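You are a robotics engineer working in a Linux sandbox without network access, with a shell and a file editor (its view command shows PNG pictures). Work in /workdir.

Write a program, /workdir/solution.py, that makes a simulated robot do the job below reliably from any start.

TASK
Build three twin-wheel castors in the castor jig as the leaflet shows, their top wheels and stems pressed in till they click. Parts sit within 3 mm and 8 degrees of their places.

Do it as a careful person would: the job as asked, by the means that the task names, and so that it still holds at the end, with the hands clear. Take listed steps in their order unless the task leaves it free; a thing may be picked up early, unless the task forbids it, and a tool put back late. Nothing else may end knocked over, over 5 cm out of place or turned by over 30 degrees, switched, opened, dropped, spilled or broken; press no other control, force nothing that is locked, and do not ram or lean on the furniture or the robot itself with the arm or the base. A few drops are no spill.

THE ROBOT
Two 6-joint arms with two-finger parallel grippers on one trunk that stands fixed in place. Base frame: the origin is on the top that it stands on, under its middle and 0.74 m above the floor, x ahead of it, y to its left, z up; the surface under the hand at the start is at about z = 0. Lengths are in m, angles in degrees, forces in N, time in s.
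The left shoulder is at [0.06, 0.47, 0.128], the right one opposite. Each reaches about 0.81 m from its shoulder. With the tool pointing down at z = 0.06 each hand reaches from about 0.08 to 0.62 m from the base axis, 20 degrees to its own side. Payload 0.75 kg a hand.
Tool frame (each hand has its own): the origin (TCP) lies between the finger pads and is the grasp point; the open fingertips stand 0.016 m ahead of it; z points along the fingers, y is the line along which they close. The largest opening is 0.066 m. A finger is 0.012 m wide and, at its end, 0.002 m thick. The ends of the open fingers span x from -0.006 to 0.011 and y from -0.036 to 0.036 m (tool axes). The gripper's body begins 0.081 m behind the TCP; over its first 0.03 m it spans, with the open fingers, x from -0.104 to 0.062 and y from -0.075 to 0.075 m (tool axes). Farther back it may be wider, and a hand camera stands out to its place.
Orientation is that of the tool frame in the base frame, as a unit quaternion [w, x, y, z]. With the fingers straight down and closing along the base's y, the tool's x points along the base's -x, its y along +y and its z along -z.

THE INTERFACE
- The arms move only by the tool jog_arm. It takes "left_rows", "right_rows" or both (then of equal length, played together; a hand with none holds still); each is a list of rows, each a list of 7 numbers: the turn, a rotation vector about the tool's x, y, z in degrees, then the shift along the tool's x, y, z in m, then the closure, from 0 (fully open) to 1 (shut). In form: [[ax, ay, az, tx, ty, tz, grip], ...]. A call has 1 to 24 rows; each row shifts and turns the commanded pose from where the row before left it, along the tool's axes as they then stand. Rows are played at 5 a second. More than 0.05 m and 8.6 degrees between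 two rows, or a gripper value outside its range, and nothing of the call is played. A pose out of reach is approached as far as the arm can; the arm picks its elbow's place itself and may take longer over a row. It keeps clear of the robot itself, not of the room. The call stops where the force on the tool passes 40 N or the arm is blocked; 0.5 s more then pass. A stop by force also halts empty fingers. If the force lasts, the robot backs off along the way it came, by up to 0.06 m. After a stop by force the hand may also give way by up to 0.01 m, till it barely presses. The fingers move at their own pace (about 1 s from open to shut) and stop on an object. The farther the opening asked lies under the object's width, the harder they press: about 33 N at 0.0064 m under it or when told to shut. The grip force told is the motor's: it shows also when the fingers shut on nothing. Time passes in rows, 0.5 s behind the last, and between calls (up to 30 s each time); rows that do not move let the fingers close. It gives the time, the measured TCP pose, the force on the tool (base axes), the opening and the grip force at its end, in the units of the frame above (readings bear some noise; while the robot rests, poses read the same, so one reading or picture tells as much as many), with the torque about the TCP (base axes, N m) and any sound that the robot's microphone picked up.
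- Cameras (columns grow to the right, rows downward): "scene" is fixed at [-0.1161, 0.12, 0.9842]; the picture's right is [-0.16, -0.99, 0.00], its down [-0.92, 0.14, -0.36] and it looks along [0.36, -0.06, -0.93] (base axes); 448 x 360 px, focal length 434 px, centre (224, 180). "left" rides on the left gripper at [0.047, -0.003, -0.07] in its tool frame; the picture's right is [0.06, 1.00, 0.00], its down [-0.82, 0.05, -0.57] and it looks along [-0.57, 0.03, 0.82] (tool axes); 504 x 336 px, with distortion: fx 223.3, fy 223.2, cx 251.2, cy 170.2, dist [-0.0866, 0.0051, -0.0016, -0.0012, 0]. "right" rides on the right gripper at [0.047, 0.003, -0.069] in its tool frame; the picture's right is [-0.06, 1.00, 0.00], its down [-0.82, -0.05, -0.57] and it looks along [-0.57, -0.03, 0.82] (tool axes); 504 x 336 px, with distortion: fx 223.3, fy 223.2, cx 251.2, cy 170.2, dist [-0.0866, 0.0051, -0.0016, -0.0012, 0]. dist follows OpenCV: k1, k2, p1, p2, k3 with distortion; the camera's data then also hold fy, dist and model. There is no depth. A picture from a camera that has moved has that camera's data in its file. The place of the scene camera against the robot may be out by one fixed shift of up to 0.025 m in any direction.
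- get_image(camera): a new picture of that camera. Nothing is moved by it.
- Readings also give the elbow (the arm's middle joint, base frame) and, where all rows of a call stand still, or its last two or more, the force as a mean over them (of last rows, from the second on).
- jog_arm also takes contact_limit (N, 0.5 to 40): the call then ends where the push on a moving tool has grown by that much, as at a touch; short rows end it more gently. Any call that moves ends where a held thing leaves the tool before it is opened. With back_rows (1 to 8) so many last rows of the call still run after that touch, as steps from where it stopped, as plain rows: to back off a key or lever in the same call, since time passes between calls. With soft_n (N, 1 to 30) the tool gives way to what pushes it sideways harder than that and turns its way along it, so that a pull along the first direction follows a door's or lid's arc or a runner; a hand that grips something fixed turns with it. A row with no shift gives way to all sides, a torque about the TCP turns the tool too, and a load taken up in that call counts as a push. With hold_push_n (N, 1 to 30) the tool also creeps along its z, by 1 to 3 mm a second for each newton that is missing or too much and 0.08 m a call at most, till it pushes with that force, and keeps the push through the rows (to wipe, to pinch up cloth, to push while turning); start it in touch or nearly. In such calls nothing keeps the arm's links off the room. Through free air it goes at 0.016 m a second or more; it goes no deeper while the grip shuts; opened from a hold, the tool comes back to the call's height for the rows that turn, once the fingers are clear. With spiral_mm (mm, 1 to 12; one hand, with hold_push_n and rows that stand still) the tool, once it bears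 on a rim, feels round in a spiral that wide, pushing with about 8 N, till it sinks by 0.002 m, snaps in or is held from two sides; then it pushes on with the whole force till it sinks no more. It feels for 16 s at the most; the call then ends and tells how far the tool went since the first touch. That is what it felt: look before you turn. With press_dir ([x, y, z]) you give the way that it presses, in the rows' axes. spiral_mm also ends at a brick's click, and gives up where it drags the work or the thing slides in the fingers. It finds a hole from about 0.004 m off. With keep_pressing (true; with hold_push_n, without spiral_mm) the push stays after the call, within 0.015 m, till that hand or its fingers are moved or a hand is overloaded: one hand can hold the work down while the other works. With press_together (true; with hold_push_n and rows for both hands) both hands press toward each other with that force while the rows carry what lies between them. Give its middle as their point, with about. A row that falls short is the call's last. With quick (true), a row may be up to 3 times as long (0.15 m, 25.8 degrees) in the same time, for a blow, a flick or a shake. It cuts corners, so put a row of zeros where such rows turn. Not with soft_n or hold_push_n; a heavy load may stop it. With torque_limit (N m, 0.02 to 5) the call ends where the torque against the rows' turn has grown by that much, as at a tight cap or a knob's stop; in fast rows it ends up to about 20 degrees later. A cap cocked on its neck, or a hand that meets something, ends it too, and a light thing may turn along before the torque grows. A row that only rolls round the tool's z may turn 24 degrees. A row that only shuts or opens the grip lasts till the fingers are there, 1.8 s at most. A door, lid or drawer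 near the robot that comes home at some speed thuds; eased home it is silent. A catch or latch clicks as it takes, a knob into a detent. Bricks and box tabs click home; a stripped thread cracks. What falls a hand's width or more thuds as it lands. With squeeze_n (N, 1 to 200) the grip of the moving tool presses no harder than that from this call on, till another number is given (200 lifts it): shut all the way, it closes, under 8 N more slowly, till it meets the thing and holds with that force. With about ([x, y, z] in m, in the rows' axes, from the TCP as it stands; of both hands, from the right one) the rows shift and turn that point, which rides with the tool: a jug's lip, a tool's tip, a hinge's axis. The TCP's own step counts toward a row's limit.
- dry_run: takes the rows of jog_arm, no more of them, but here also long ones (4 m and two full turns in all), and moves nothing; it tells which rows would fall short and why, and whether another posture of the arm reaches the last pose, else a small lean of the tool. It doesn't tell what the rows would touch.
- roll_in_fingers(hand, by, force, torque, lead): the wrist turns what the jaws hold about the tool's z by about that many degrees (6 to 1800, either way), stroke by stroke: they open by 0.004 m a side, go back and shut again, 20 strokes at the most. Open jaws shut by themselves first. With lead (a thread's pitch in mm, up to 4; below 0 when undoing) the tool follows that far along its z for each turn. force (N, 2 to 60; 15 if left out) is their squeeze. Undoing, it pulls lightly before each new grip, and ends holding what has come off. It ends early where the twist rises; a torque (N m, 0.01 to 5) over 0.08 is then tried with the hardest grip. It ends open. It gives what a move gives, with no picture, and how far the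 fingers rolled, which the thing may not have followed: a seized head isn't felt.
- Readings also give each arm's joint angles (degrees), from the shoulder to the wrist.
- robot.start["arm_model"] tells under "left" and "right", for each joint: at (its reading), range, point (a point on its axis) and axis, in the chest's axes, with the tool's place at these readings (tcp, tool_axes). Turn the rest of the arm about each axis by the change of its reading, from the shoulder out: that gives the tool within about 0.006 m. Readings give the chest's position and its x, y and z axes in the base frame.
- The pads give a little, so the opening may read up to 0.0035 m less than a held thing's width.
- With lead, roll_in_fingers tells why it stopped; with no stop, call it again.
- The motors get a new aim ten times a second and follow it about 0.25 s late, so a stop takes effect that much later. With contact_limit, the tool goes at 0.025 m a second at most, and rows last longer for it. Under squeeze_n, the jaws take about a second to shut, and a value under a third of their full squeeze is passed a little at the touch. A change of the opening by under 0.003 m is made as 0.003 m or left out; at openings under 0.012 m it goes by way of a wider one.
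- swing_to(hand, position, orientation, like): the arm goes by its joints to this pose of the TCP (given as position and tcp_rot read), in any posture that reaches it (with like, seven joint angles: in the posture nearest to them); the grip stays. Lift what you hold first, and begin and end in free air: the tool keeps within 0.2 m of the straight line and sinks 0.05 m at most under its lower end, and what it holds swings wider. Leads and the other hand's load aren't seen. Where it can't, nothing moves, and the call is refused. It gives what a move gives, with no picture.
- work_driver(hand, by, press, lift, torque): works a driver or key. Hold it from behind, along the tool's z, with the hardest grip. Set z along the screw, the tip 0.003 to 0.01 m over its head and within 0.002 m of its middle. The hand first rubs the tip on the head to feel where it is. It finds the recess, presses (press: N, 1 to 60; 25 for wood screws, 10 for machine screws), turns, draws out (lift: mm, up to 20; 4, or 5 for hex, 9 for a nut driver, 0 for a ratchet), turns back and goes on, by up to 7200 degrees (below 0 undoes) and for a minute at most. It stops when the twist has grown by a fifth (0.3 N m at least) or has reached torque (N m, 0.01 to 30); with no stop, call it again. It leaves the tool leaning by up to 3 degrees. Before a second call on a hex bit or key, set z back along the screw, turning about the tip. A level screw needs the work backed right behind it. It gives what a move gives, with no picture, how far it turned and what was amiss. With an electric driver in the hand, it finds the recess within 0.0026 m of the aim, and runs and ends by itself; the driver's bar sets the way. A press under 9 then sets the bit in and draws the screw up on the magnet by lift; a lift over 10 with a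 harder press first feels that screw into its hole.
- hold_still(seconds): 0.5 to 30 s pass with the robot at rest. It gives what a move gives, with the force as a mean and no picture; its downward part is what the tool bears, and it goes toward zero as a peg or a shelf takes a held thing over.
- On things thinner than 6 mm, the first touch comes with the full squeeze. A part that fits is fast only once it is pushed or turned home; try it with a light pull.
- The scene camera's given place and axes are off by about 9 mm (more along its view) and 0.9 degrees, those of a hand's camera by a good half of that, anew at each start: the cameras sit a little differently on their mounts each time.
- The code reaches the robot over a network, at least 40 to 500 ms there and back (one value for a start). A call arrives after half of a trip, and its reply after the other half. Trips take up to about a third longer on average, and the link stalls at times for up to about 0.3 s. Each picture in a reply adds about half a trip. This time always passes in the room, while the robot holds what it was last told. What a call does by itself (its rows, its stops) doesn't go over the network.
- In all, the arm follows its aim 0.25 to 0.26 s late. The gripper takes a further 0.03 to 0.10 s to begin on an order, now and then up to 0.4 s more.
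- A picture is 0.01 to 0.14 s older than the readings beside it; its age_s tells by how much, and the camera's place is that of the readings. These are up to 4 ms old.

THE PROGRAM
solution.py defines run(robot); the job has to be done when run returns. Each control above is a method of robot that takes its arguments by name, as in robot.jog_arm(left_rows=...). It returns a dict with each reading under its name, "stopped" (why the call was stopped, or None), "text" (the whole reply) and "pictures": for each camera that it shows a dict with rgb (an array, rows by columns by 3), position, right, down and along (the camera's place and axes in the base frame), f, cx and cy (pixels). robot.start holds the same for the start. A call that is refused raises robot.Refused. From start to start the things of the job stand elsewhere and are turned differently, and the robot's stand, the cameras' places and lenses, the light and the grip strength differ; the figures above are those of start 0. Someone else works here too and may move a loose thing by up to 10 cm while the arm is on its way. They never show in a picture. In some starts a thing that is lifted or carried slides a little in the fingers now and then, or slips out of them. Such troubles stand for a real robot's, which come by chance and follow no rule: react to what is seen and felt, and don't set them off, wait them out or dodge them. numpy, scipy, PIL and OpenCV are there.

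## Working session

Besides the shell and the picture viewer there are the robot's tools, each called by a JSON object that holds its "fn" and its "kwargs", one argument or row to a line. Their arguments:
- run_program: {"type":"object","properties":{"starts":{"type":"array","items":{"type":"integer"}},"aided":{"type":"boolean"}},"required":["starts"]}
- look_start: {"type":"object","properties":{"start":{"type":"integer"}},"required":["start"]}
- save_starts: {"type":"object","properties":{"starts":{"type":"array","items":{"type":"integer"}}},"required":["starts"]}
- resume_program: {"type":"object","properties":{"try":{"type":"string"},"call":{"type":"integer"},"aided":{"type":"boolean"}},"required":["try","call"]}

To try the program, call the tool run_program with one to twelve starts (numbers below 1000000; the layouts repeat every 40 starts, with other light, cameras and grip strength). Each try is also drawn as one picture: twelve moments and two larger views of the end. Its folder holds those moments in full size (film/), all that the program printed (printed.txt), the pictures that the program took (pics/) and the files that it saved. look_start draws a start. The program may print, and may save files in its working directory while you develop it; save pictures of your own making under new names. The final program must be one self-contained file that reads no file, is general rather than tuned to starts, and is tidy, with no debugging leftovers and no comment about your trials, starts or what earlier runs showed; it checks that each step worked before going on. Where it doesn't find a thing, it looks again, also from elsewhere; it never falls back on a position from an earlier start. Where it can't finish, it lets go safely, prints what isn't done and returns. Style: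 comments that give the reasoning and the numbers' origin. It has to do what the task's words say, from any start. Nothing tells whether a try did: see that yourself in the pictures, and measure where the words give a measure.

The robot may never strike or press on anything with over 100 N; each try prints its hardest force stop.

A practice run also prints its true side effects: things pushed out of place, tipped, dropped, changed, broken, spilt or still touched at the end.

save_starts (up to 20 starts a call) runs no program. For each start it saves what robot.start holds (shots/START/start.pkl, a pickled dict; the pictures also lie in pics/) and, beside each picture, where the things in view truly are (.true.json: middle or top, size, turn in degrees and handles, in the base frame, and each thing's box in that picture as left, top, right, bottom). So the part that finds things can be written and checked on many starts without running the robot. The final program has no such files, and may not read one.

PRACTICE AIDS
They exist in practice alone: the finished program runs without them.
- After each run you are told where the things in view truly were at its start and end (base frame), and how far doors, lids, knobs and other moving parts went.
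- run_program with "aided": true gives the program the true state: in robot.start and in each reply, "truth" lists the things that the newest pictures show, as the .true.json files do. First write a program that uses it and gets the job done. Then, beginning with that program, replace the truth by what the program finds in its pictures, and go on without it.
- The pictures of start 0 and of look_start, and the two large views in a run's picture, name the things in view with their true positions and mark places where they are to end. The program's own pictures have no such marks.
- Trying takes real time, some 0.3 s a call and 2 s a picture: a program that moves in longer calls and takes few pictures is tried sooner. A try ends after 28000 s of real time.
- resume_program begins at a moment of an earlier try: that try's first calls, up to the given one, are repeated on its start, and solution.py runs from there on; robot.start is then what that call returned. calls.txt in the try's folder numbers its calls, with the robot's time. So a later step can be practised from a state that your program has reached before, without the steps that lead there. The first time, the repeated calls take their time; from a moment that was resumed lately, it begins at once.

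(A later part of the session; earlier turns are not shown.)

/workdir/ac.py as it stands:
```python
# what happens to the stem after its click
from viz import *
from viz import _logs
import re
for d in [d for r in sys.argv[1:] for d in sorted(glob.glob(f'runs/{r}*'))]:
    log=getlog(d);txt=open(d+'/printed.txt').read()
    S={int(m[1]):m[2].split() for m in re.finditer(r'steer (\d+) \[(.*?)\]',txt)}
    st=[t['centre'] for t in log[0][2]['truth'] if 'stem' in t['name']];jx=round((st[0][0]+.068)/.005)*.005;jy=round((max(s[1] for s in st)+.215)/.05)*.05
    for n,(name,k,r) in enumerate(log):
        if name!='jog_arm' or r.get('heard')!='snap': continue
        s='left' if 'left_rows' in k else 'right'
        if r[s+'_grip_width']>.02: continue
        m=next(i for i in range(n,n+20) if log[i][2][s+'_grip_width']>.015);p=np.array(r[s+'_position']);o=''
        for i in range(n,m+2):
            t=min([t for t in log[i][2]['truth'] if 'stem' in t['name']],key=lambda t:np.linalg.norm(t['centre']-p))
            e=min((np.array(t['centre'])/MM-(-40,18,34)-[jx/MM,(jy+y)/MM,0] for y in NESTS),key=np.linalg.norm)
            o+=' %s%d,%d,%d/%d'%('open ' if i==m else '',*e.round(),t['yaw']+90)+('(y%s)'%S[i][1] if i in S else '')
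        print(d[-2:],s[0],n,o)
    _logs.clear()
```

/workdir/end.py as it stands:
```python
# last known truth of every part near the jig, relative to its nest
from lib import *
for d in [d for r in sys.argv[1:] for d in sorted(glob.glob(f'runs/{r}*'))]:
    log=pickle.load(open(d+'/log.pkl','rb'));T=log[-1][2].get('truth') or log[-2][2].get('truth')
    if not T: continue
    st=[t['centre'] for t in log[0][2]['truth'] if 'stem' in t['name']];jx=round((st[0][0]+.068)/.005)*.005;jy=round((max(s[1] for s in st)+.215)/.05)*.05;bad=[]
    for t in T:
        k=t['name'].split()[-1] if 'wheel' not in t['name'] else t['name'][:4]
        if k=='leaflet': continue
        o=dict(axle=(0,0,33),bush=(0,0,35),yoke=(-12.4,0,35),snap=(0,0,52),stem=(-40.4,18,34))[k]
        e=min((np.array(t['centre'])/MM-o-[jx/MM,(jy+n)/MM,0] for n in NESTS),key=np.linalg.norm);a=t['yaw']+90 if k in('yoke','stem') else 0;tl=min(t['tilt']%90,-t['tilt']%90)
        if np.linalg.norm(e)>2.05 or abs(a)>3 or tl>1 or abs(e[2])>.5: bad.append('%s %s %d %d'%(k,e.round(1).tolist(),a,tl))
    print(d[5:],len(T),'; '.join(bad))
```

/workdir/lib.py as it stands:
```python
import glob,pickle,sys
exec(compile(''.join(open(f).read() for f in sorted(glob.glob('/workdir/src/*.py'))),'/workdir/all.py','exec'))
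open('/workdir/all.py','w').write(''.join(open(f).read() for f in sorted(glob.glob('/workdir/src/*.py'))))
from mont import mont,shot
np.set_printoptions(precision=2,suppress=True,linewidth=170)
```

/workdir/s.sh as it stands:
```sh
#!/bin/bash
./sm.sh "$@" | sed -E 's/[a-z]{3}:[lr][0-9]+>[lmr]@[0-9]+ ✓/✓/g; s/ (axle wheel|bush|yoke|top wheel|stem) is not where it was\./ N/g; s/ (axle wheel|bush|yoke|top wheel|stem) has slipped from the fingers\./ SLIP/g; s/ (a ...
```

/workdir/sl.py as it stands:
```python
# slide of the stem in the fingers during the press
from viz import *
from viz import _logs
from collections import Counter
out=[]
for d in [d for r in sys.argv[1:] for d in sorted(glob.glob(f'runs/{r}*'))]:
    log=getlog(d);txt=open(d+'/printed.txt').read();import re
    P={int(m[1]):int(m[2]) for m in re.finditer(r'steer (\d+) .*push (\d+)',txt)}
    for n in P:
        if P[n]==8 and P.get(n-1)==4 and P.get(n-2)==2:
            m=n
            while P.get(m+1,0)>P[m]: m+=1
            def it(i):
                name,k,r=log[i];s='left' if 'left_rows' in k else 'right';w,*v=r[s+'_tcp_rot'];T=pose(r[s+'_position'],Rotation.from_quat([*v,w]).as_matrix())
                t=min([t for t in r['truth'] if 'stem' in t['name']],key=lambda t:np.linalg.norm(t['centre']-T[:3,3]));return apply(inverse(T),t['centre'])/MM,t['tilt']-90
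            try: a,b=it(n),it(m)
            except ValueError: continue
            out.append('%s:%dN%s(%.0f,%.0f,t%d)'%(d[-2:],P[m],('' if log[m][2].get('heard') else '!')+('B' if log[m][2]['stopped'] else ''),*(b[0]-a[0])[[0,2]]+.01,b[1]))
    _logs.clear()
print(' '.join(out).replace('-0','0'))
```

{"fn": "run_program", "kwargs": {
  "starts": [46,49,50,51,52,53],
  "aided": true
}}

```text
start 46: the program ran to its end; ended at 1128 s after 634 calls; force stops 1, the hardest at 40 N; side effects: none; picture: runs/034_start46/film.png
truly, at the start (base frame, m): axle wheel middle [0.156, 0.077, 0.021], turned -40.0 degrees; brass bush middle [0.251, 0.289, 0.008], turned -34.0 degrees; castor yoke middle [0.241, 0.186, 0.008], turned -92.0 degrees; axle wheel middle [0.046, 0.273, 0.021], turned 36.0 degrees; brass bush middle [0.309, 0.39, 0.008], turned 26.0 degrees; castor yoke middle [0.351, 0.178, 0.008], turned -118.0 degrees; axle wheel middle [0.477, 0.225, 0.021], turned -35.0 degrees; brass bush middle [0.455, 0.298, 0.008], turned 116.0 degrees; castor yoke middle [0.306, 0.272, 0.008], turned -83.0 degrees; snap wheel middle [0.361, -0.132, 0.008], turned -25.0 degrees; castor stem middle [0.187, -0.264, 0.021], turned -90.0 degrees; snap wheel middle [0.327, -0.236, 0.008], turned 58.0 degrees; castor stem middle [0.187, -0.311, 0.021], turned -90.0 degrees; snap wheel middle [0.001, -0.252, 0.008], turned -10.0 degrees; castor stem middle [0.187, -0.356, 0.021], turned -90.0 degrees; leaflet middle [0.535, -0.106, 0.133], turned -94.0 degrees
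truly, at the end (base frame, m): axle wheel middle [0.256, -0.135, 0.033], turned -54.0 degrees; castor yoke middle [0.244, -0.136, 0.035], turned -88.0 degrees; axle wheel middle [0.255, 0.035, 0.033], turned 65.0 degrees; castor yoke middle [0.243, -0.05, 0.035], turned -90.0 degrees; axle wheel middle [0.256, -0.05, 0.033], turned -93.0 degrees; castor yoke middle [0.243, 0.035, 0.035], turned -90.0 degrees; snap wheel middle [0.255, 0.035, 0.052], turned -54.0 degrees; castor stem middle [0.215, 0.053, 0.034], turned -91.0 degrees; snap wheel middle [0.255, -0.05, 0.052], turned 73.0 degrees; castor stem middle [0.215, -0.031, 0.034], turned 96.0 degrees; snap wheel middle [0.256, -0.135, 0.052], turned -55.0 degrees; castor stem middle [0.215, -0.118, 0.034], turned -98.0 degrees

start 49: the program ran to its end; ended at 1043 s after 630 calls; force stops 0; side effects: none; picture: runs/034_start49/film.png
truly, at the start (base frame, m): axle wheel middle [0.275, 0.069, 0.021], turned -111.0 degrees; castor yoke middle [0.33, 0.197, 0.008], turned -72.0 degrees; axle wheel middle [0.369, 0.38, 0.021], turned 51.0 degrees; castor yoke middle [0.233, 0.224, 0.008], turned -109.0 degrees; axle wheel middle [0.071, 0.267, 0.021], turned 170.0 degrees; brass bush middle [0.281, 0.002, 0.008], turned 126.0 degrees; castor yoke middle [0.246, 0.377, 0.008], turned -68.0 degrees; snap wheel middle [0.117, -0.017, 0.008], turned 20.0 degrees; castor stem middle [0.137, -0.214, 0.021], turned -90.0 degrees; snap wheel middle [-0.021, -0.3, 0.008], turned 63.0 degrees; castor stem middle [0.137, -0.261, 0.021], turned -90.0 degrees; snap wheel middle [0.317, -0.094, 0.008], turned 44.0 degrees; castor stem middle [0.137, -0.306, 0.021], turned -90.0 degrees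; leaflet middle [0.506, 0.034, 0.133], turned -93.0 degrees
truly, at the end (base frame, m): axle wheel middle [0.206, -0.085, 0.033], turned -127.0 degrees; castor yoke middle [0.194, -0.085, 0.035], turned -90.0 degrees; axle wheel middle [0.206, 0.085, 0.033], turned 6.0 degrees; castor yoke middle [0.193, 0.085, 0.035], turned -90.0 degrees; axle wheel middle [0.206, 0.0, 0.033], turned -175.0 degrees; castor yoke middle [0.192, 0.0, 0.035], turned -91.0 degrees; snap wheel middle [0.206, 0.085, 0.052], turned -40.0 degrees; castor stem middle [0.165, 0.103, 0.034], turned -96.0 degrees; snap wheel middle [0.205, 0.0, 0.052], turned 18.0 degrees; castor stem middle [0.166, -0.067, 0.034], turned -85.0 degrees; snap wheel middle [0.206, -0.085, 0.052], turned 42.0 degrees; castor stem middle [0.164, 0.019, 0.034], turned -90.0 degrees

start 50: the program ran to its end; ended at 1316 s after 666 calls; force stops 0; side effects: none; picture: runs/034_start50/film.png
truly, at the start (base frame, m): axle wheel middle [0.168, 0.306, 0.021], turned 125.0 degrees; castor yoke middle [0.284, 0.169, 0.008], turned -60.0 degrees; axle wheel middle [0.026, 0.138, 0.021], turned -6.0 degrees; brass bush middle [0.388, 0.063, 0.008], turned 69.0 degrees; castor yoke middle [0.412, 0.276, 0.008], turned -119.0 degrees; axle wheel middle [0.527, 0.448, 0.021], turned -112.0 degrees; castor yoke middle [0.389, 0.37, 0.008], turned -121.0 degrees; snap wheel middle [0.399, -0.116, 0.008], turned 17.0 degrees; castor stem middle [0.237, -0.215, 0.021], turned -90.0 degrees; snap wheel middle [0.387, 0.002, 0.008], turned -94.0 degrees; castor stem middle [0.237, -0.261, 0.021], turned -90.0 degrees; snap wheel middle [0.124, -0.349, 0.008], turned -91.0 degrees; castor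 stem middle [0.237, -0.306, 0.021], turned -90.0 degrees; leaflet middle [0.585, 0.077, 0.133], turned -85.0 degrees
truly, at the end (base frame, m): axle wheel middle [0.306, 0.085, 0.033], turned 126.0 degrees; castor yoke middle [0.293, -0.085, 0.035], turned -91.0 degrees; axle wheel middle [0.306, -0.085, 0.033], turned 8.0 degrees; castor yoke middle [0.293, 0.084, 0.035], turned -89.0 degrees; axle wheel middle [0.305, -0.001, 0.033], turned -174.0 degrees; castor yoke middle [0.293, 0.0, 0.035], turned -92.0 degrees; snap wheel middle [0.305, -0.001, 0.052], turned 34.0 degrees; castor stem middle [0.266, -0.067, 0.034], turned -91.0 degrees; snap wheel middle [0.306, 0.085, 0.052], turned -124.0 degrees; castor stem middle [0.265, 0.019, 0.034], turned 86.0 degrees; snap wheel middle [0.306, -0.085, 0.052], turned -90.0 degrees; castor stem middle [0.265, 0.102, 0.034], turned 92.0 degrees

start 51: the program ran to its end; ended at 1107 s after 658 calls; force stops 0; side effects: none; picture: runs/034_start51/film.png
truly, at the start (base frame, m): axle wheel middle [0.195, 0.11, 0.021], turned -113.0 degrees; brass bush middle [0.402, 0.259, 0.008], turned -163.0 degrees; castor yoke middle [0.425, 0.314, 0.008], turned -99.0 degrees; axle wheel middle [0.428, 0.03, 0.021], turned -12.0 degrees; brass bush middle [0.377, 0.393, 0.008], turned -28.0 degrees; castor yoke middle [0.469, 0.407, 0.008], turned -66.0 degrees; axle wheel middle [0.033, 0.331, 0.021], turned -4.0 degrees; brass bush middle [0.385, 0.183, 0.008], turned -169.0 degrees; castor yoke middle [0.348, 0.488, 0.008], turned -57.0 degrees; snap wheel middle [0.13, -0.209, 0.008], turned 104.0 degrees; castor stem middle [0.237, -0.115, 0.021], turned -90.0 degrees; snap wheel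 middle [0.375, -0.074, 0.008], turned -111.0 degrees; castor stem middle [0.237, -0.161, 0.021], turned -90.0 degrees; snap wheel middle [0.36, -0.152, 0.008], turned -77.0 degrees; castor stem middle [0.237, -0.206, 0.021], turned -90.0 degrees; leaflet middle [0.594, 0.048, 0.133], turned -86.0 degrees
truly, at the end (base frame, m): axle wheel middle [0.306, 0.185, 0.033], turned -101.0 degrees; castor yoke middle [0.293, 0.1, 0.035], turned -91.0 degrees; axle wheel middle [0.305, 0.015, 0.033], turned -10.0 degrees; castor yoke middle [0.293, 0.185, 0.035], turned -90.0 degrees; axle wheel middle [0.305, 0.1, 0.033], turned 41.0 degrees; castor yoke middle [0.293, 0.015, 0.035], turned -90.0 degrees; snap wheel middle [0.305, 0.015, 0.052], turned 92.0 degrees; castor stem middle [0.265, 0.033, 0.034], turned -90.0 degrees; snap wheel middle [0.306, 0.185, 0.052], turned -151.0 degrees; castor stem middle [0.265, 0.203, 0.034], turned 90.0 degrees; snap wheel middle [0.305, 0.1, 0.052], turned -137.0 degrees; castor stem middle [0.265, 0.118, 0.034], turned -90.0 degrees

start 52: the program ran to its end; ended at 1389 s after 702 calls; force stops 0; side effects: none; picture: runs/034_start52/film.png
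truly, at the start (base frame, m): axle wheel middle [0.078, 0.128, 0.021], turned 56.0 degrees; castor yoke middle [0.229, 0.183, 0.008], turned -79.0 degrees; axle wheel middle [0.394, 0.046, 0.021], turned -9.0 degrees; brass bush middle [0.408, -0.053, 0.008], turned -102.0 degrees; castor yoke middle [0.243, 0.297, 0.008], turned -85.0 degrees; axle wheel middle [0.412, 0.287, 0.021], turned -42.0 degrees; brass bush middle [0.365, 0.121, 0.008], turned 27.0 degrees; castor yoke middle [0.316, 0.279, 0.008], turned -98.0 degrees; snap wheel middle [0.175, -0.174, 0.008], turned 145.0 degrees; castor stem middle [0.187, -0.264, 0.021], turned -90.0 degrees; snap wheel middle [0.142, -0.031, 0.008], turned -68.0 degrees; castor stem middle [0.187, -0.311, 0.021], turned -90.0 degrees; snap wheel middle [0.309, -0.355, 0.008], turned -26.0 degrees; castor stem middle [0.187, -0.356, 0.021], turned -90.0 degrees; leaflet middle [0.555, -0.142, 0.133], turned -91.0 degrees
truly, at the end (base frame, m): axle wheel middle [0.256, -0.135, 0.033], turned 88.0 degrees; castor yoke middle [0.243, -0.136, 0.035], turned -90.0 degrees; axle wheel middle [0.256, -0.05, 0.033], turned -23.0 degrees; castor yoke middle [0.243, 0.034, 0.035], turned -90.0 degrees; axle wheel middle [0.256, 0.035, 0.033], turned -86.0 degrees; castor yoke middle [0.243, -0.05, 0.035], turned -91.0 degrees; snap wheel middle [0.256, -0.05, 0.052], turned -168.0 degrees; castor stem middle [0.215, 0.053, 0.034], turned -89.0 degrees; snap wheel middle [0.256, 0.035, 0.052], turned -82.0 degrees; castor stem middle [0.215, -0.118, 0.034], turned -89.0 degrees; snap wheel middle [0.256, -0.135, 0.052], turned 4.0 degrees; castor stem middle [0.216, -0.032, 0.034], turned 95.0 degrees

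start 53: the program ran to its end; ended at 969 s after 592 calls; force stops 0; side effects: none; picture: runs/034_start53/film.png
truly, at the start (base frame, m): axle wheel middle [0.183, 0.109, 0.021], turned -101.0 degrees; brass bush middle [0.443, 0.279, 0.008], turned 22.0 degrees; castor yoke middle [0.294, 0.254, 0.008], turned -92.0 degrees; axle wheel middle [0.202, 0.225, 0.021], turned -21.0 degrees; castor yoke middle [0.418, 0.185, 0.008], turned -99.0 degrees; axle wheel middle [0.279, 0.372, 0.021], turned -105.0 degrees; brass bush middle [0.331, 0.172, 0.008], turned 43.0 degrees; castor yoke middle [0.453, 0.384, 0.008], turned -57.0 degrees; snap wheel middle [0.322, -0.198, 0.008], turned -50.0 degrees; castor stem middle [0.237, -0.214, 0.021], turned -90.0 degrees; snap wheel middle [0.413, 0.026, 0.008], turned 131.0 degrees; castor stem middle [0.237, -0.261, 0.021], turned -90.0 degrees; snap wheel middle [0.34, -0.28, 0.008], turned 92.0 degrees; castor stem middle [0.237, -0.306, 0.021], turned -90.0 degrees; leaflet middle [0.581, -0.034, 0.133], turned -92.0 degrees
truly, at the end (base frame, m): axle wheel middle [0.305, -0.085, 0.033], turned -107.0 degrees; castor yoke middle [0.293, 0.085, 0.035], turned -89.0 degrees; axle wheel middle [0.305, 0.086, 0.033], turned -24.0 degrees; castor yoke middle [0.292, -0.086, 0.035], turned -90.0 degrees; axle wheel middle [0.305, 0.001, 0.033], turned -134.0 degrees; castor yoke middle [0.293, 0.0, 0.035], turned -90.0 degrees; snap wheel middle [0.305, 0.001, 0.052], turned -36.0 degrees; castor stem middle [0.265, -0.067, 0.034], turned -86.0 degrees; snap wheel middle [0.305, 0.086, 0.052], turned 144.0 degrees; castor stem middle [0.265, 0.018, 0.034], turned -90.0 degrees; snap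 wheel middle [0.305, -0.085, 0.052], turned 118.0 degrees; castor stem middle [0.264, 0.102, 0.034], turned 85.0 degrees
```

```bash
cd /workdir && ./s.sh 034; python end.py 034; python sl.py 034; python ac.py 034 | sed 's/ .*open/ open/' | tr '\n' ';'
```

```text
## runs/034_start46
✓✓✓✓✓✓✓✓yok:l14>r@225 T@234 ✓✓✓✓ste:r0>m@338 DROP@347 SLIP EX@363(none/97,z8,e289) EX@383(83/97,z8,e7) ste:r0>l@393 DROP@402 SLIP EX@407(83/97,z8,e8) ste:r0>m@418 DROP@427 SLIP EX@439(83/97,z8,e7) ste:l1>l@449 STOP40 t chk1 ✓✓chk1 chk1 ✓chk1 chk1 chk1 
## runs/034_start49
✓✓✓✓✓✓✓yok:l0>m@185 N EX@193(0/90,z8,e3) ✓✓✓✓✓ste:r0>m@338 DROP@349 SLIP EX@354(83/97,z8,e4) ✓ste:r0>l@414 DROP@425 SLIP EX@431(83/97,z8,e3) ste:r1>r@444 DROP@456 SLIP EX@461(83/97,z8,e3) ✓chk1 ste:l?>l@526 T@542 EX@550(83/97,z8,e3) ✓chk1 chk1 chk1 chk1 
## runs/034_start50
✓✓chk1 ✓✓✓✓✓yok:l19>l@211 miss17 ✓yok:l11>r@248 N EX@250(0/90,z8,e3) ✓✓✓✓ste:r0>l@369 DROP@378 SLIP EX@383(83/97,z8,e3) ste:r0>m@393 DROP@402 SLIP EX@407(83/111,z12,e6) ste:r0>r@417 DROP@427 SLIP EX@431(90/90,z21,e3) ✓✓ste:l1>l@553 stem has shifted in the fingers. T@566 chk1 EX@576(83/97,z8,e4) ste:l1>l@585 fingers have missed the stem in its socket. chk1 ✓chk1 chk1 chk1 chk1 chk1 
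## runs/034_start51
✓chk1 ✓✓✓✓✓✓yok:l1>m@196 miss11 ✓yok:l7>r@223 N EX@225(0/90,z8,e5) yok:l0>r@234 miss13 ✓✓top:r2>m@289 T@299 ✓top:r2>m@334 T@344 ✓ste:r0>r@377 DROP@387 SLIP EX@392(90/90,z21,e8) ste:r0>r@402 DROP@413 SLIP EX@418(90a/90,z13,e9) ste:r0>m@428 DROP@440 SLIP EX@446(90/90,z21,e7) ✓✓ste:r?>l@558 T@574 chk1 EX@585(83/97,z8,e6) ste:l1>l@596 fingers have missed the stem in its socket. chk1 ✓chk1 chk1 chk1 
## runs/034_start52
✓✓axl:r2>r@78 N EX@86(0/0,z21,e4) ✓✓✓✓✓✓yok:l14>r@231 T@241 ✓✓✓top:r0>m@323 miss8 ✓ste:r0>l@362 DROP@373 SLIP EX@378(67a/113,z13,e3) ste:r0>m@387 DROP@403 SLIP EX@415(90/90,z21,e4) ✓chk1 chk1 ste:r0>m@482 DROP@492 SLIP EX@504(83/97,z8,e3) ste:l1>l@514 T@526 chk1 EX@536(83/97,z8,e4) ste:l1>l@545 miss13 ✓ste:r?>m@603 T@614 EX@622(83/97,z8,e4) ✓chk1 chk1 chk1 chk1 
## runs/034_start53
✓axl:l0>m@57 miss7 ✓✓✓✓✓✓✓yok:l16>r@227 miss17 ✓✓✓✓✓ste:r0>r@394 DROP@407 SLIP EX@411(83/97,z8,e8) ste:r0>r@420 DROP@430 SLIP EX@434(83/97,z8,e8) ste:r1>r@443 DROP@458 SLIP EX@463(83/97,z8,e6) ✓ste:r5>l@518 WAY ✓chk1 chk1 chk1 chk1 chk1 
034_start46 12 stem [0.4, 1.0, 0.0] 186 1; stem [0.4, -1.0, 0.0] -8 1
034_start49 13 yoke [-0.6, 0.0, 0.0] -1 2; stem [0.4, -0.0, 0.0] -6 1; stem [1.4, 0.0, 0.0] 5 1; stem [-0.6, 1.0, 0.0] 0 2
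034_start50 12 stem [0.4, 1.0, 0.0] 176 1; stem [0.4, -1.0, 0.0] 182 1
034_start51 13 stem [0.4, 0.0, 0.0] 180 1
034_start52 12 stem [1.4, 0.0, 0.0] 185 1
034_start53 12 yoke [-0.6, -1.0, 0.0] 0 2; stem [0.4, 0.0, 0.0] 4 2; stem [-0.6, -1.0, 0.0] 175 1
46:21N(1,-1,t3) 46:19N(1,-1,t3) 46:19N(0,0,t1) 49:20N(1,0,t2) 49:19N(0,0,t2) 49:21N(0,0,t2) 50:17N(1,0,t2) 50:17N(1,0,t4) 50:19N(3,0,t3) 51:20N(-1,-2,t0) 51:21N(1,0,t3) 51:17N(0,0,t2) 51:14N(1,0,t2) 52:18N(0,0,t1) 52:21N(1,-1,t2) 52:19N(0,-1,t3) 53:21N(0,-1,t1) 53:17N(0,0,t2) 53:17N(0,0,t2)
46 open 0,0,0/-1 0,0,0/-1;46 open 0,-1,0/-9 0,-1,0/-9;46 open 0,1,0/186 0,1,0/186;49 open 0,0,0/0 0,0,0/0;49 open 1,0,0/5 1,0,0/5;49 open 0,0,0/-6 0,0,0/-6;50 open 1,0,0/-1 1,0,0/-1;50 open -1,0,0/179 -1,0,0/179;50 open 1,1,0/179 1,1,0/179;51 open 0,0,0/0 0,0,0/0;51 open 0,0,0/0 0,0,0/0;51 open 0,0,0/180 0,0,0/180;52 open 1,0,0/0 1,0,0/0;52 open 0,0,0/1 0,0,0/1;52 open 0,-1,0/186 0,-1,0/186;53 open 0,0,0/0 0,0,0/0;53 open 0,0,0/4 0,0,0/4;53 open 0,1,0/173 0,1,0/173;
```

```bash
cd /workdir && ls && wc -l src/*.py && cat mk.sh && cat src/a_geometry.py src/b_shapes.py src/c_parts.py
```

```text
__pycache__
_r.py
ac.py
all.py
b1.py
b2.py
b3.py
b4.pkl
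b4.py
b5.py
ba.pkl
ba.py
ba2.pkl
bi.py
c1.pkl
c1.py
c2.pkl
c2.py
c3.py
c4.py
c5.py
c6.py
c7.py
c8.py
cal0.py
cam0.py
cv.py
d1.py
dev0.py
devtail.py
drop.py
e1.py
e2.py
e3.py
e4.py
e5.py
e6.py
e7.py
e8.py
e9.py
eb.py
ed.py
end.py
es.py
ex.py
exv.py
f1.py
fg.pkl
fg0.py
fg1.py
fg2.py
fgR.pkl
fr.pkl
fr.py
fr2.py
fr3.py
gr.pkl
gr0.py
gr1.py
grid.py
hv.py
k1.pkl
k1.py
k2.py
k3.py
k4.py
k5.py
k6.py
kin1.py
kin2.py
kin3.py
lay.py
lib.py
mk.sh
mont.py
o1.pkl
o1.txt
o2.pkl
o2.txt
pics
plot.py
poses0.pkl
pp.sh
pr.py
r1.py
r2.py
rk.py
rs.sh
runs
s.sh
sg.py
shapes_dev.py
shots
sl.py
sm.sh
sn.sh
so.py
solution.py
src
src_bak1
src_bak2
src_bak3
src_bak4
src_bak5
st1.py
start0
stemfits.pkl
sv.py
sy.py
t1.py
t10.py
t11.py
t12.py
t13.py
t2.py
t3.py
t4.py
t5.py
t6.py
t7.py
t8.py
t9.py
tc.py
tp.py
tr.py
ts.py
tsl.py
tt.py
tw.py
v
v1.py
v2.py
v3.py
v4.py
v5.py
v6.py
viz.py
w1.pkl
w1.py
w2.py
w3.pkl
w3.py
x1.py
    70 src/a_geometry.py
   106 src/b_shapes.py
   191 src/c_parts.py
   163 src/d_view.py
    96 src/e_filter.py
   101 src/f_kinematics.py
   399 src/g_world.py
   160 src/h_arm.py
   237 src/i_planner.py
   537 src/j_job.py
  2060 total
#!/bin/bash
cat src/*.py devtail.py $1 > solution.py; python -m py_compile solution.py
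import contextlib
import itertools

import cv2
import numpy as np
from scipy.ndimage import gaussian_filter1d
from scipy.spatial import ConvexHull
from scipy.spatial.transform import Rotation

MM = 0.001
DEG = np.pi / 180
X, Y, Z = np.eye(3)


# ---------------------------------------------------------------------------------------------
# Poses are 4 x 4 matrices. A small change of a pose is (shift, rotation vector) in its own axes.
# ---------------------------------------------------------------------------------------------

def turn(vector):
    return cv2.Rodrigues(np.asarray(vector, float))[0]


def turn_vector(rotation):
    return Rotation.from_matrix(rotation).as_rotvec()


def pose(position=(0, 0, 0), rotation=np.eye(3)):
    matrix = np.eye(4)
    matrix[:3, :3], matrix[:3, 3] = rotation, position
    return matrix


def inverse(frame):
    return pose(-frame[:3, 3] @ frame[:3, :3], frame[:3, :3].T)


def apply(frame, points):
    return np.asarray(points) @ frame[:3, :3].T + frame[:3, 3]


def shifted(frame, shift):
    """The pose moved along the base's axes."""
    return pose(frame[:3, 3] + shift, frame[:3, :3])


def changed(frame, change):
    return frame @ pose(change[:3], turn(change[3:]))


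def change_between(first, second):
    step = inverse(first) @ second
    return np.r_[step[:3, 3], turn_vector(step[:3, :3])]


def unit(vectors):
    return vectors / (np.linalg.norm(vectors, axis=-1, keepdims=True) + 1e-12)


def heading(vector):
    return np.arctan2(vector[1], vector[0])


def wrapped(angle):
    return (angle + np.pi) % (2 * np.pi) - np.pi


def turn_onto(first, second):
    """The shortest rotation that takes one unit vector to another."""
    axis = np.cross(first, second)
    return turn(unit(axis) * np.arctan2(np.linalg.norm(axis), first @ second))


# ---------------------------------------------------------------------------------------------
# Shapes: the edges by which a thing is measured in a picture, and the solids by which it hides.
# ---------------------------------------------------------------------------------------------

# Materials, which are also the kinds of edges. An edge may as well be merely BRIGHT inside, or EITHER brighter or darker.
BLUE, BRASS, DARK, PALE, BRIGHT, EITHER, WOOD = range(7)


class Shape:
    """Built from sizes in mm, kept in m.

    Polished steel looks like the table wherever it mirrors the table. Of a `polished` shape only
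    the faces count that mirror the room, from its -x down to 14 degrees under the horizon.
    """

    def __init__(self, polished=False):
        self.polished = polished
        # A row of `edges`: point, tangent, the normals of the two faces that meet there,
        # the kind as an outline, the kind as a crease (-1: not used), the length it stands for.
        self.edges = np.zeros((0, 15))
        self.tubes = []
        self.solids = []
        self.corners = []

    def _add(self, points, tangents, face_a, face_b, outline, crease, length):
        columns = np.broadcast_arrays(points * MM, tangents, face_a, face_b, [outline, crease, length * MM])
        self.edges = np.vstack([self.edges, np.hstack(columns)])

    def line(self, start, end, face_a, face_b, count, outline=-1, crease=-1):
        start, end = np.array(start, float), np.array(end, float)
        along = (np.arange(count)[:, None] + .75) / (count + .5)
        self._add(start + along * (end - start), unit(end - start), face_a, face_b, outline, crease,
                  np.linalg.norm(end - start) / count)

    def circle(self, radius, z, slopes, outline=-1, crease=-1, centre=(0, 0)):
        """`slopes`: where the two faces look, in degrees (0 outward, 90 up, 180 inward)."""
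        out = self.spokes(int(12 + 1.5 * radius))
        faces = [out * np.cos(slope * DEG) + Z * np.sin(slope * DEG) for slope in slopes]
        self._add(out * radius + [*centre, z], np.cross(Z, out), *faces, outline, crease, 2 * np.pi * radius / len(out))

    def lathe(self, profile, outline):
        """A convex body turned round the z axis; `profile` holds (radius, z) from the bottom up."""
        sides = list(zip(profile, profile[1:]))
        slopes = [-90] + [np.arctan2(low[0] - high[0], high[1] - low[1]) / DEG for low, high in sides] + [90]
        for (radius, z), *pair in zip(profile, slopes, slopes[1:]):
            self.circle(radius, z, pair, outline)
        for (radius, bottom), (next_radius, top) in sides:
            if radius == next_radius and top - bottom > 5:  # a tube's outline depends on where it is seen from
                self.tubes.append((radius * MM, np.arange(bottom + 1.5, top - 1, 2) * MM, outline))
        self.solid(np.vstack([self.spokes(20) * radius + Z * z for radius, z in profile]))

    def solid(self, corners):
        corners = np.array(corners, float) * MM
        self.corners.append(corners)
        self.solids.append(np.unique(ConvexHull(corners).equations.round(7), axis=0))

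    def prism(self, polygon, bottom, top):
        self.solid([(x, y, z) for x, y in polygon for z in (bottom, top)])

    @staticmethod
    def spokes(count):
        angles = np.arange(count) * 2 * np.pi / count
        return np.stack([np.cos(angles), np.sin(angles), 0 * angles], 1)

    def edges_seen_from(self, eye):
        """Points, tangents, outward directions, kinds (-1: not to be seen) and lengths."""
        points, tangents, face_a, face_b, rest = np.split(self.edges, 5, axis=1)
        sight = unit(eye - points)

        def shows(face):
            facing = (sight * face).sum(1)
            return (facing > 0) & ((2 * facing * face[:, 0] < sight[:, 0] + .25) | (not self.polished))

        sees_a, sees_b = shows(face_a), shows(face_b)
        kinds = np.where(sees_a & sees_b, rest[:, 1], np.where(sees_a | sees_b, rest[:, 0], -1))
        seen, other = np.where(sees_a[:, None], [face_a, face_b], [face_b, face_a])
        outward = other - seen * (seen * other).sum(1, keepdims=True)
        rows = [np.c_[points, tangents, outward, kinds, rest[:, 2]]]
        for radius, heights, kind in self.tubes:
            middle, half_width = heading(eye), np.arccos(min(1, radius / (np.hypot(*eye[:2]) + 1e-9)))
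            if self.polished:
                middle, half_width = np.pi + wrapped(middle - np.pi) / 2, 52 * DEG
            for angle in (middle - half_width, middle + half_width):
                out = np.array([np.cos(angle), np.sin(angle), 0])
                rows.append([[*(out * radius + Z * z), *Z, *out, kind if half_width > .3 else -1, heights[1] - heights[0]]
                             for z in heights])
        rows = np.vstack(rows)
        return rows[:, :3], rows[:, 3:6], rows[:, 6:9], rows[:, 9].astype(int), rows[:, 10]

    def hides(self, eye, points, margin):
        """Which lines of sight pass through a solid that is `margin` larger on all sides."""
        hidden = np.zeros(len(points), bool)
        for faces in self.solids:
            at_eye = faces[:, :3] @ eye + faces[:, 3] - margin
            slope = (points - eye) @ faces[:, :3].T + 1e-12
            crossing = -at_eye / slope
            enters = np.where(slope < 0, crossing, 0).max(1)
            leaves = np.where(slope > 0, crossing, 1).min(1)
            hidden |= np.maximum(enters, 0) < np.minimum(leaves, 1)
        return hidden

    def distances(self, points):
        """From each point to the nearest solid: below zero inside, and a little short off a corner."""
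        return np.min([(points @ faces[:, :3].T + faces[:, 3]).max(1) for faces in self.solids], axis=0)


# ---------------------------------------------------------------------------------------------
# The things of the job. Their sizes (mm) are measured from close pictures of the parts.
# ---------------------------------------------------------------------------------------------

NESTS = np.array([85, 0, -85]) * MM  # along the jig's y, from the robot's left to its right
PLATE_TOP = 11.8 * MM


def outline_of(polygon):
    """Each side of a counter-clockwise polygon as start, end and outward normal."""
    return [(a, b, unit(np.array([b[1] - a[1], a[0] - b[0], 0]))) for a, b in zip(polygon, polygon[1:] + polygon[:1])]


def rectangle(x_range, y_range):
    return [(x_range[i], y_range[j]) for i, j in ((0, 0), (1, 0), (1, 1), (0, 1))]


def wheel_shape(height, recess, pin=False):
    shape = Shape()
    shape.lathe([(23.5, 0), (24.85, 1.4), (24.85, height - .85), (24, height)], BLUE)
    shape.circle(recess, height, (90, 180), EITHER, EITHER)
    if pin:
        shape.lathe([(3.9, 13), (3.9, 40.6), (2.7, 41.8)], EITHER)
    return shape


def bush_shape():
    """Both ends are alike."""
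    shape = Shape()
    shape.lathe([(6.9, 0), (6.9, 16.6)], BRASS)
    for z, slope in ((0, -90), (16.6, 90)):
        shape.circle(4.5, z, (slope, 180), EITHER, EITHER)
    return shape


def yoke_shape():
    """The origin is under the middle of the bore, and the socket looks along -x."""
    shape, top = Shape(), 15.9
    arc = [(27.8 * np.cos(angle * DEG), 27.8 * np.sin(angle * DEG)) for angle in range(180, 271, 15)]
    polygon = [(-37.7, 27.3), (-37.8, 8.8), (-26.9, 7.25), *arc, (7.1, -26.7), (12.9, -.15), (11.3, 8.1), (1.8, 27.35)]
    sides = outline_of(polygon)
    for start, end, normal in sides:
        count = int(np.hypot(*np.subtract(end, start)) / 2.4)
        shape.line((*start, top), (*end, top), Z, normal, count, DARK)
        shape.line((*start, .5), (*end, .5), -Z, normal, count, DARK)
    for corner in (0, 1, 10, 13):
        shape.line((*polygon[corner], 0), (*polygon[corner], top), sides[corner - 1][2], sides[corner][2], 6, DARK)
    shape.circle(7.5, top, (90, 180), EITHER, EITHER)
    shape.prism(polygon[2:], 0, top)
    shape.prism(polygon[:3] + polygon[-1:], 0, top)
    return shape


def stem_shape():
    """The origin is the middle, and z points to the plain end, which goes into the socket."""
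    shape = Shape(polished=True)
    shape.lathe([(3.5, -20.6), (5.25, -18.85), (5.25, 1.7)], PALE)
    shape.lathe([(8, .65), (8, 2.7)], EITHER)
    shape.lathe([(4.75, 1.7), (4.75, 18.85), (3, 20.6)], PALE)
    return shape


def stem_ends():
    """Between the fingers a stem mirrors the hand. Its far end and the near end's chamfer stay bright."""
    shape = Shape()
    for end in (-1, 1):
        for radius, z, *faces in ((4.5, 19.2, -X, end * Z), (5.05, 18.9, -X, -end * Z), (3.2, 20.9, unit(end * Z - .2 * X), X)):
            shape.line((-radius, -2.6, end * z), (-radius, 2.6, end * z), *faces, 5, BRIGHT)
    return shape


def jig_shape():
    """The origin is on the table under the middle nest, and the posts stand towards -x."""
    shape, top, plate = Shape(), 11.6, rectangle((-49.8, 39.65), (-139.7, 139.7))
    for start, end, normal in outline_of(plate):
        count = int(np.hypot(*np.subtract(end, start)) / 3.5)
        shape.line((*start, top), (*end, top), Z, normal, count, PALE, PALE)
        shape.line((*start, .7), (*end, .7), -Z, normal, count // 2, EITHER)
    shape.prism(plate, 0, top)
    for y in NESTS / MM:
        shape.circle(29.9, 17.9, (90, 0), EITHER, EITHER, (0, y))
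        shape.circle(27.15, 17.9, (90, 180), EITHER, EITHER, (0, y))
        shape.circle(29.9, top, (-90, 0), EITHER, -1, (0, y))
        shape.circle(25.7, top, (-90, 180), EITHER, -1, (0, y))
        for y_range in ((y + 5.8, y + 7.6), (y + 28.6, y + 32)):
            post = rectangle((-37.8, -31.5), y_range)
            sides = outline_of(post)
            for corner in range(4):
                shape.line((*post[corner], 14), (*post[corner], 31), sides[corner - 1][2], sides[corner][2], 6, EITHER)
            shape.prism(post, top, 36)
    return shape


def cradle_shape():
    """A stem's share of the wooden rack. It has the table's colour, so it is placed by its stem, not measured."""
    shape = Shape()
    shape.prism(rectangle((-25, 25), (-35, 35)), 0, 5)
    for x_range in ((-17, -13.5), (13.5, 17)):
        shape.prism(rectangle(x_range, (-9, 9)), 0, 22.5)
    return shape


def leaflet_shape():
    """A card that leans back on a prop. The origin is the middle of its foot, and it faces -x."""
    shape, face = Shape(), unit(np.array([-265, 0, 135]))
    shape.line((0, -210, 0), (0, 210, 0), face, -Z, 50, PALE)
    for y in (-210, 210):
        shape.line((0, y, 0), (45, y, 88), face, unit(np.sign(y) * Y - 9 * face), 15, PALE)
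    shape.solid([(x, y, z) for x, z in ((0, 0), (135, 265), (193, 0)) for y in (-210, 210)])
    return shape


def fingers_shape(sides, opening=0):
    """Wedges in the tool's axes, each with the slide that carries it."""
    shape = Shape()

    def corner(behind_tip, camera_side, outer):
        return (8.2 + .21 * behind_tip if camera_side else -1.8 - .353 * behind_tip,
                side * (opening / 2 + (2 + .42 * behind_tip if outer else .1 * behind_tip)), 16 - behind_tip)

    for side in sides:
        shape.line(corner(0, 0, 0), corner(46, 0, 0), -side * Y, -X, 30, DARK)
        shape.line(corner(0, 1, 0), corner(0, 0, 0), -side * Y, Z, 6, DARK)
        shape.line(corner(0, 1, 1), corner(26, 1, 1), X, (0, .8 * side, .6), 20, DARK, DARK)
        shape.solid([corner(*choice) for choice in itertools.product((0, 85), (0, 1), (0, 1))])
        shape.prism(rectangle((0, 20), side * (opening / 2 + np.array([14, 38]))), -60, -27)
    return shape


def robot_furniture():
    """The camera's mast and the two arms' feet."""
    shape = Shape()
    for x, y, radius, top in [(0, 0, 55, 30), (0, 0, 28, 600)] + [(60, y, *size) for y in (-470, 470) for size in ((115, 25), (80, 200))]:
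        shape.prism(Shape.spokes(12)[:, :2] * radius + [x, y], 0, top)
    return shape


class Kind:
    """A part's `rests` are the poses in which it lies steady, up to a turn about the vertical. It is set down
    in the first of them. If it has fallen, its axis may have any of `tilts`."""

    def __init__(self, name, shape, colour=None, rests=(), tilts=(0, 20, 40), symmetric=True, laid_out=pose(), when_held=None):
        self.name, self.shape, self.colour, self.symmetric, self.laid_out = name, shape, colour, symmetric, laid_out
        self.rests, self.tilts, self.when_held = rests, np.array(tilts) * DEG, when_held or shape
        corners = np.vstack(shape.corners)
        self.corners, self.height = corners, corners[:, 2].max()
        self.middle = (corners.min(0) + corners.max(0)) / 2
        self.radius = np.linalg.norm(corners - self.middle, axis=1).max()
        self.end_for_end = pose(2 * self.middle * Z, turn(X * np.pi))

    def placed(self, middle, rotation):
        return pose(middle - rotation @ self.middle, rotation)

    def rest_near(self, frame):
        """The rest that a measured pose stands for, or None if the part lies askew or on something else."""
        for rest in self.rests:
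            axis = 2 if rest[2, 2] < .5 else 0
            middle = np.r_[apply(frame, self.middle)[:2], apply(rest, self.middle)[2]]
            level = self.placed(middle, turn(Z * heading(frame[:3, axis])) @ rest[:3, :3])
            if self.agree(frame, level, 3 * MM, 12 * DEG):
                return level
        return None

    def agree(self, first, second, distance, angle):
        between = turn_onto(first[:3, 2], second[:3, 2]) if self.symmetric else first[:3, :3].T @ second[:3, :3]
        return (np.linalg.norm(apply(first, self.middle) - apply(second, self.middle)) < distance
                and np.linalg.norm(turn_vector(between)) < angle and first[:3, 2] @ second[:3, 2] > 0)

    def attitudes(self):
        """Rotations that cover the ways in which a fallen part may lie, some 20 degrees apart."""
        for tilt in self.tilts:
            for way in np.linspace(0, 2 * np.pi, int(17 * np.sin(tilt)) + 1, endpoint=False):
                for spin in [0] if self.symmetric else np.arange(0, 360, 20) * DEG:
                    yield turn(Z * way) @ turn(Y * tilt) @ turn(Z * spin)


IN_RACK = pose(Z * 21.4 * MM, turn(Y * 90 * DEG))
OFF_RACK = pose(Z * 7.8 * MM, turn(Y * 83 * DEG))  # a stem on the table rests on its collar and its tail
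AXLE_WHEEL = Kind("axle wheel", wheel_shape(14.8, 21, pin=True), BLUE, [pose()])
SNAP_WHEEL = Kind("top wheel", wheel_shape(14.2, 21.9), BLUE, [pose()])
BUSH = Kind("bush", bush_shape(), BRASS, [pose(), pose(Z * 6.9 * MM, IN_RACK[:3, :3])], (0, 30, 60, 90))
YOKE = Kind("yoke", yoke_shape(), DARK, [pose()], symmetric=False)
STEM = Kind("stem", stem_shape(), PALE, [OFF_RACK, IN_RACK], (60, 85, 110), laid_out=IN_RACK, when_held=stem_ends())
JIG = Kind("jig", jig_shape())
CRADLE = Kind("cradle", cradle_shape())
LEAFLET = Kind("leaflet", leaflet_shape())
FULL_OPENING = .066
FINGERS = {side: fingers_shape([side]) for side in (-1, 1)}
OPEN_FINGERS = fingers_shape((-1, 1), FULL_OPENING / MM)
```

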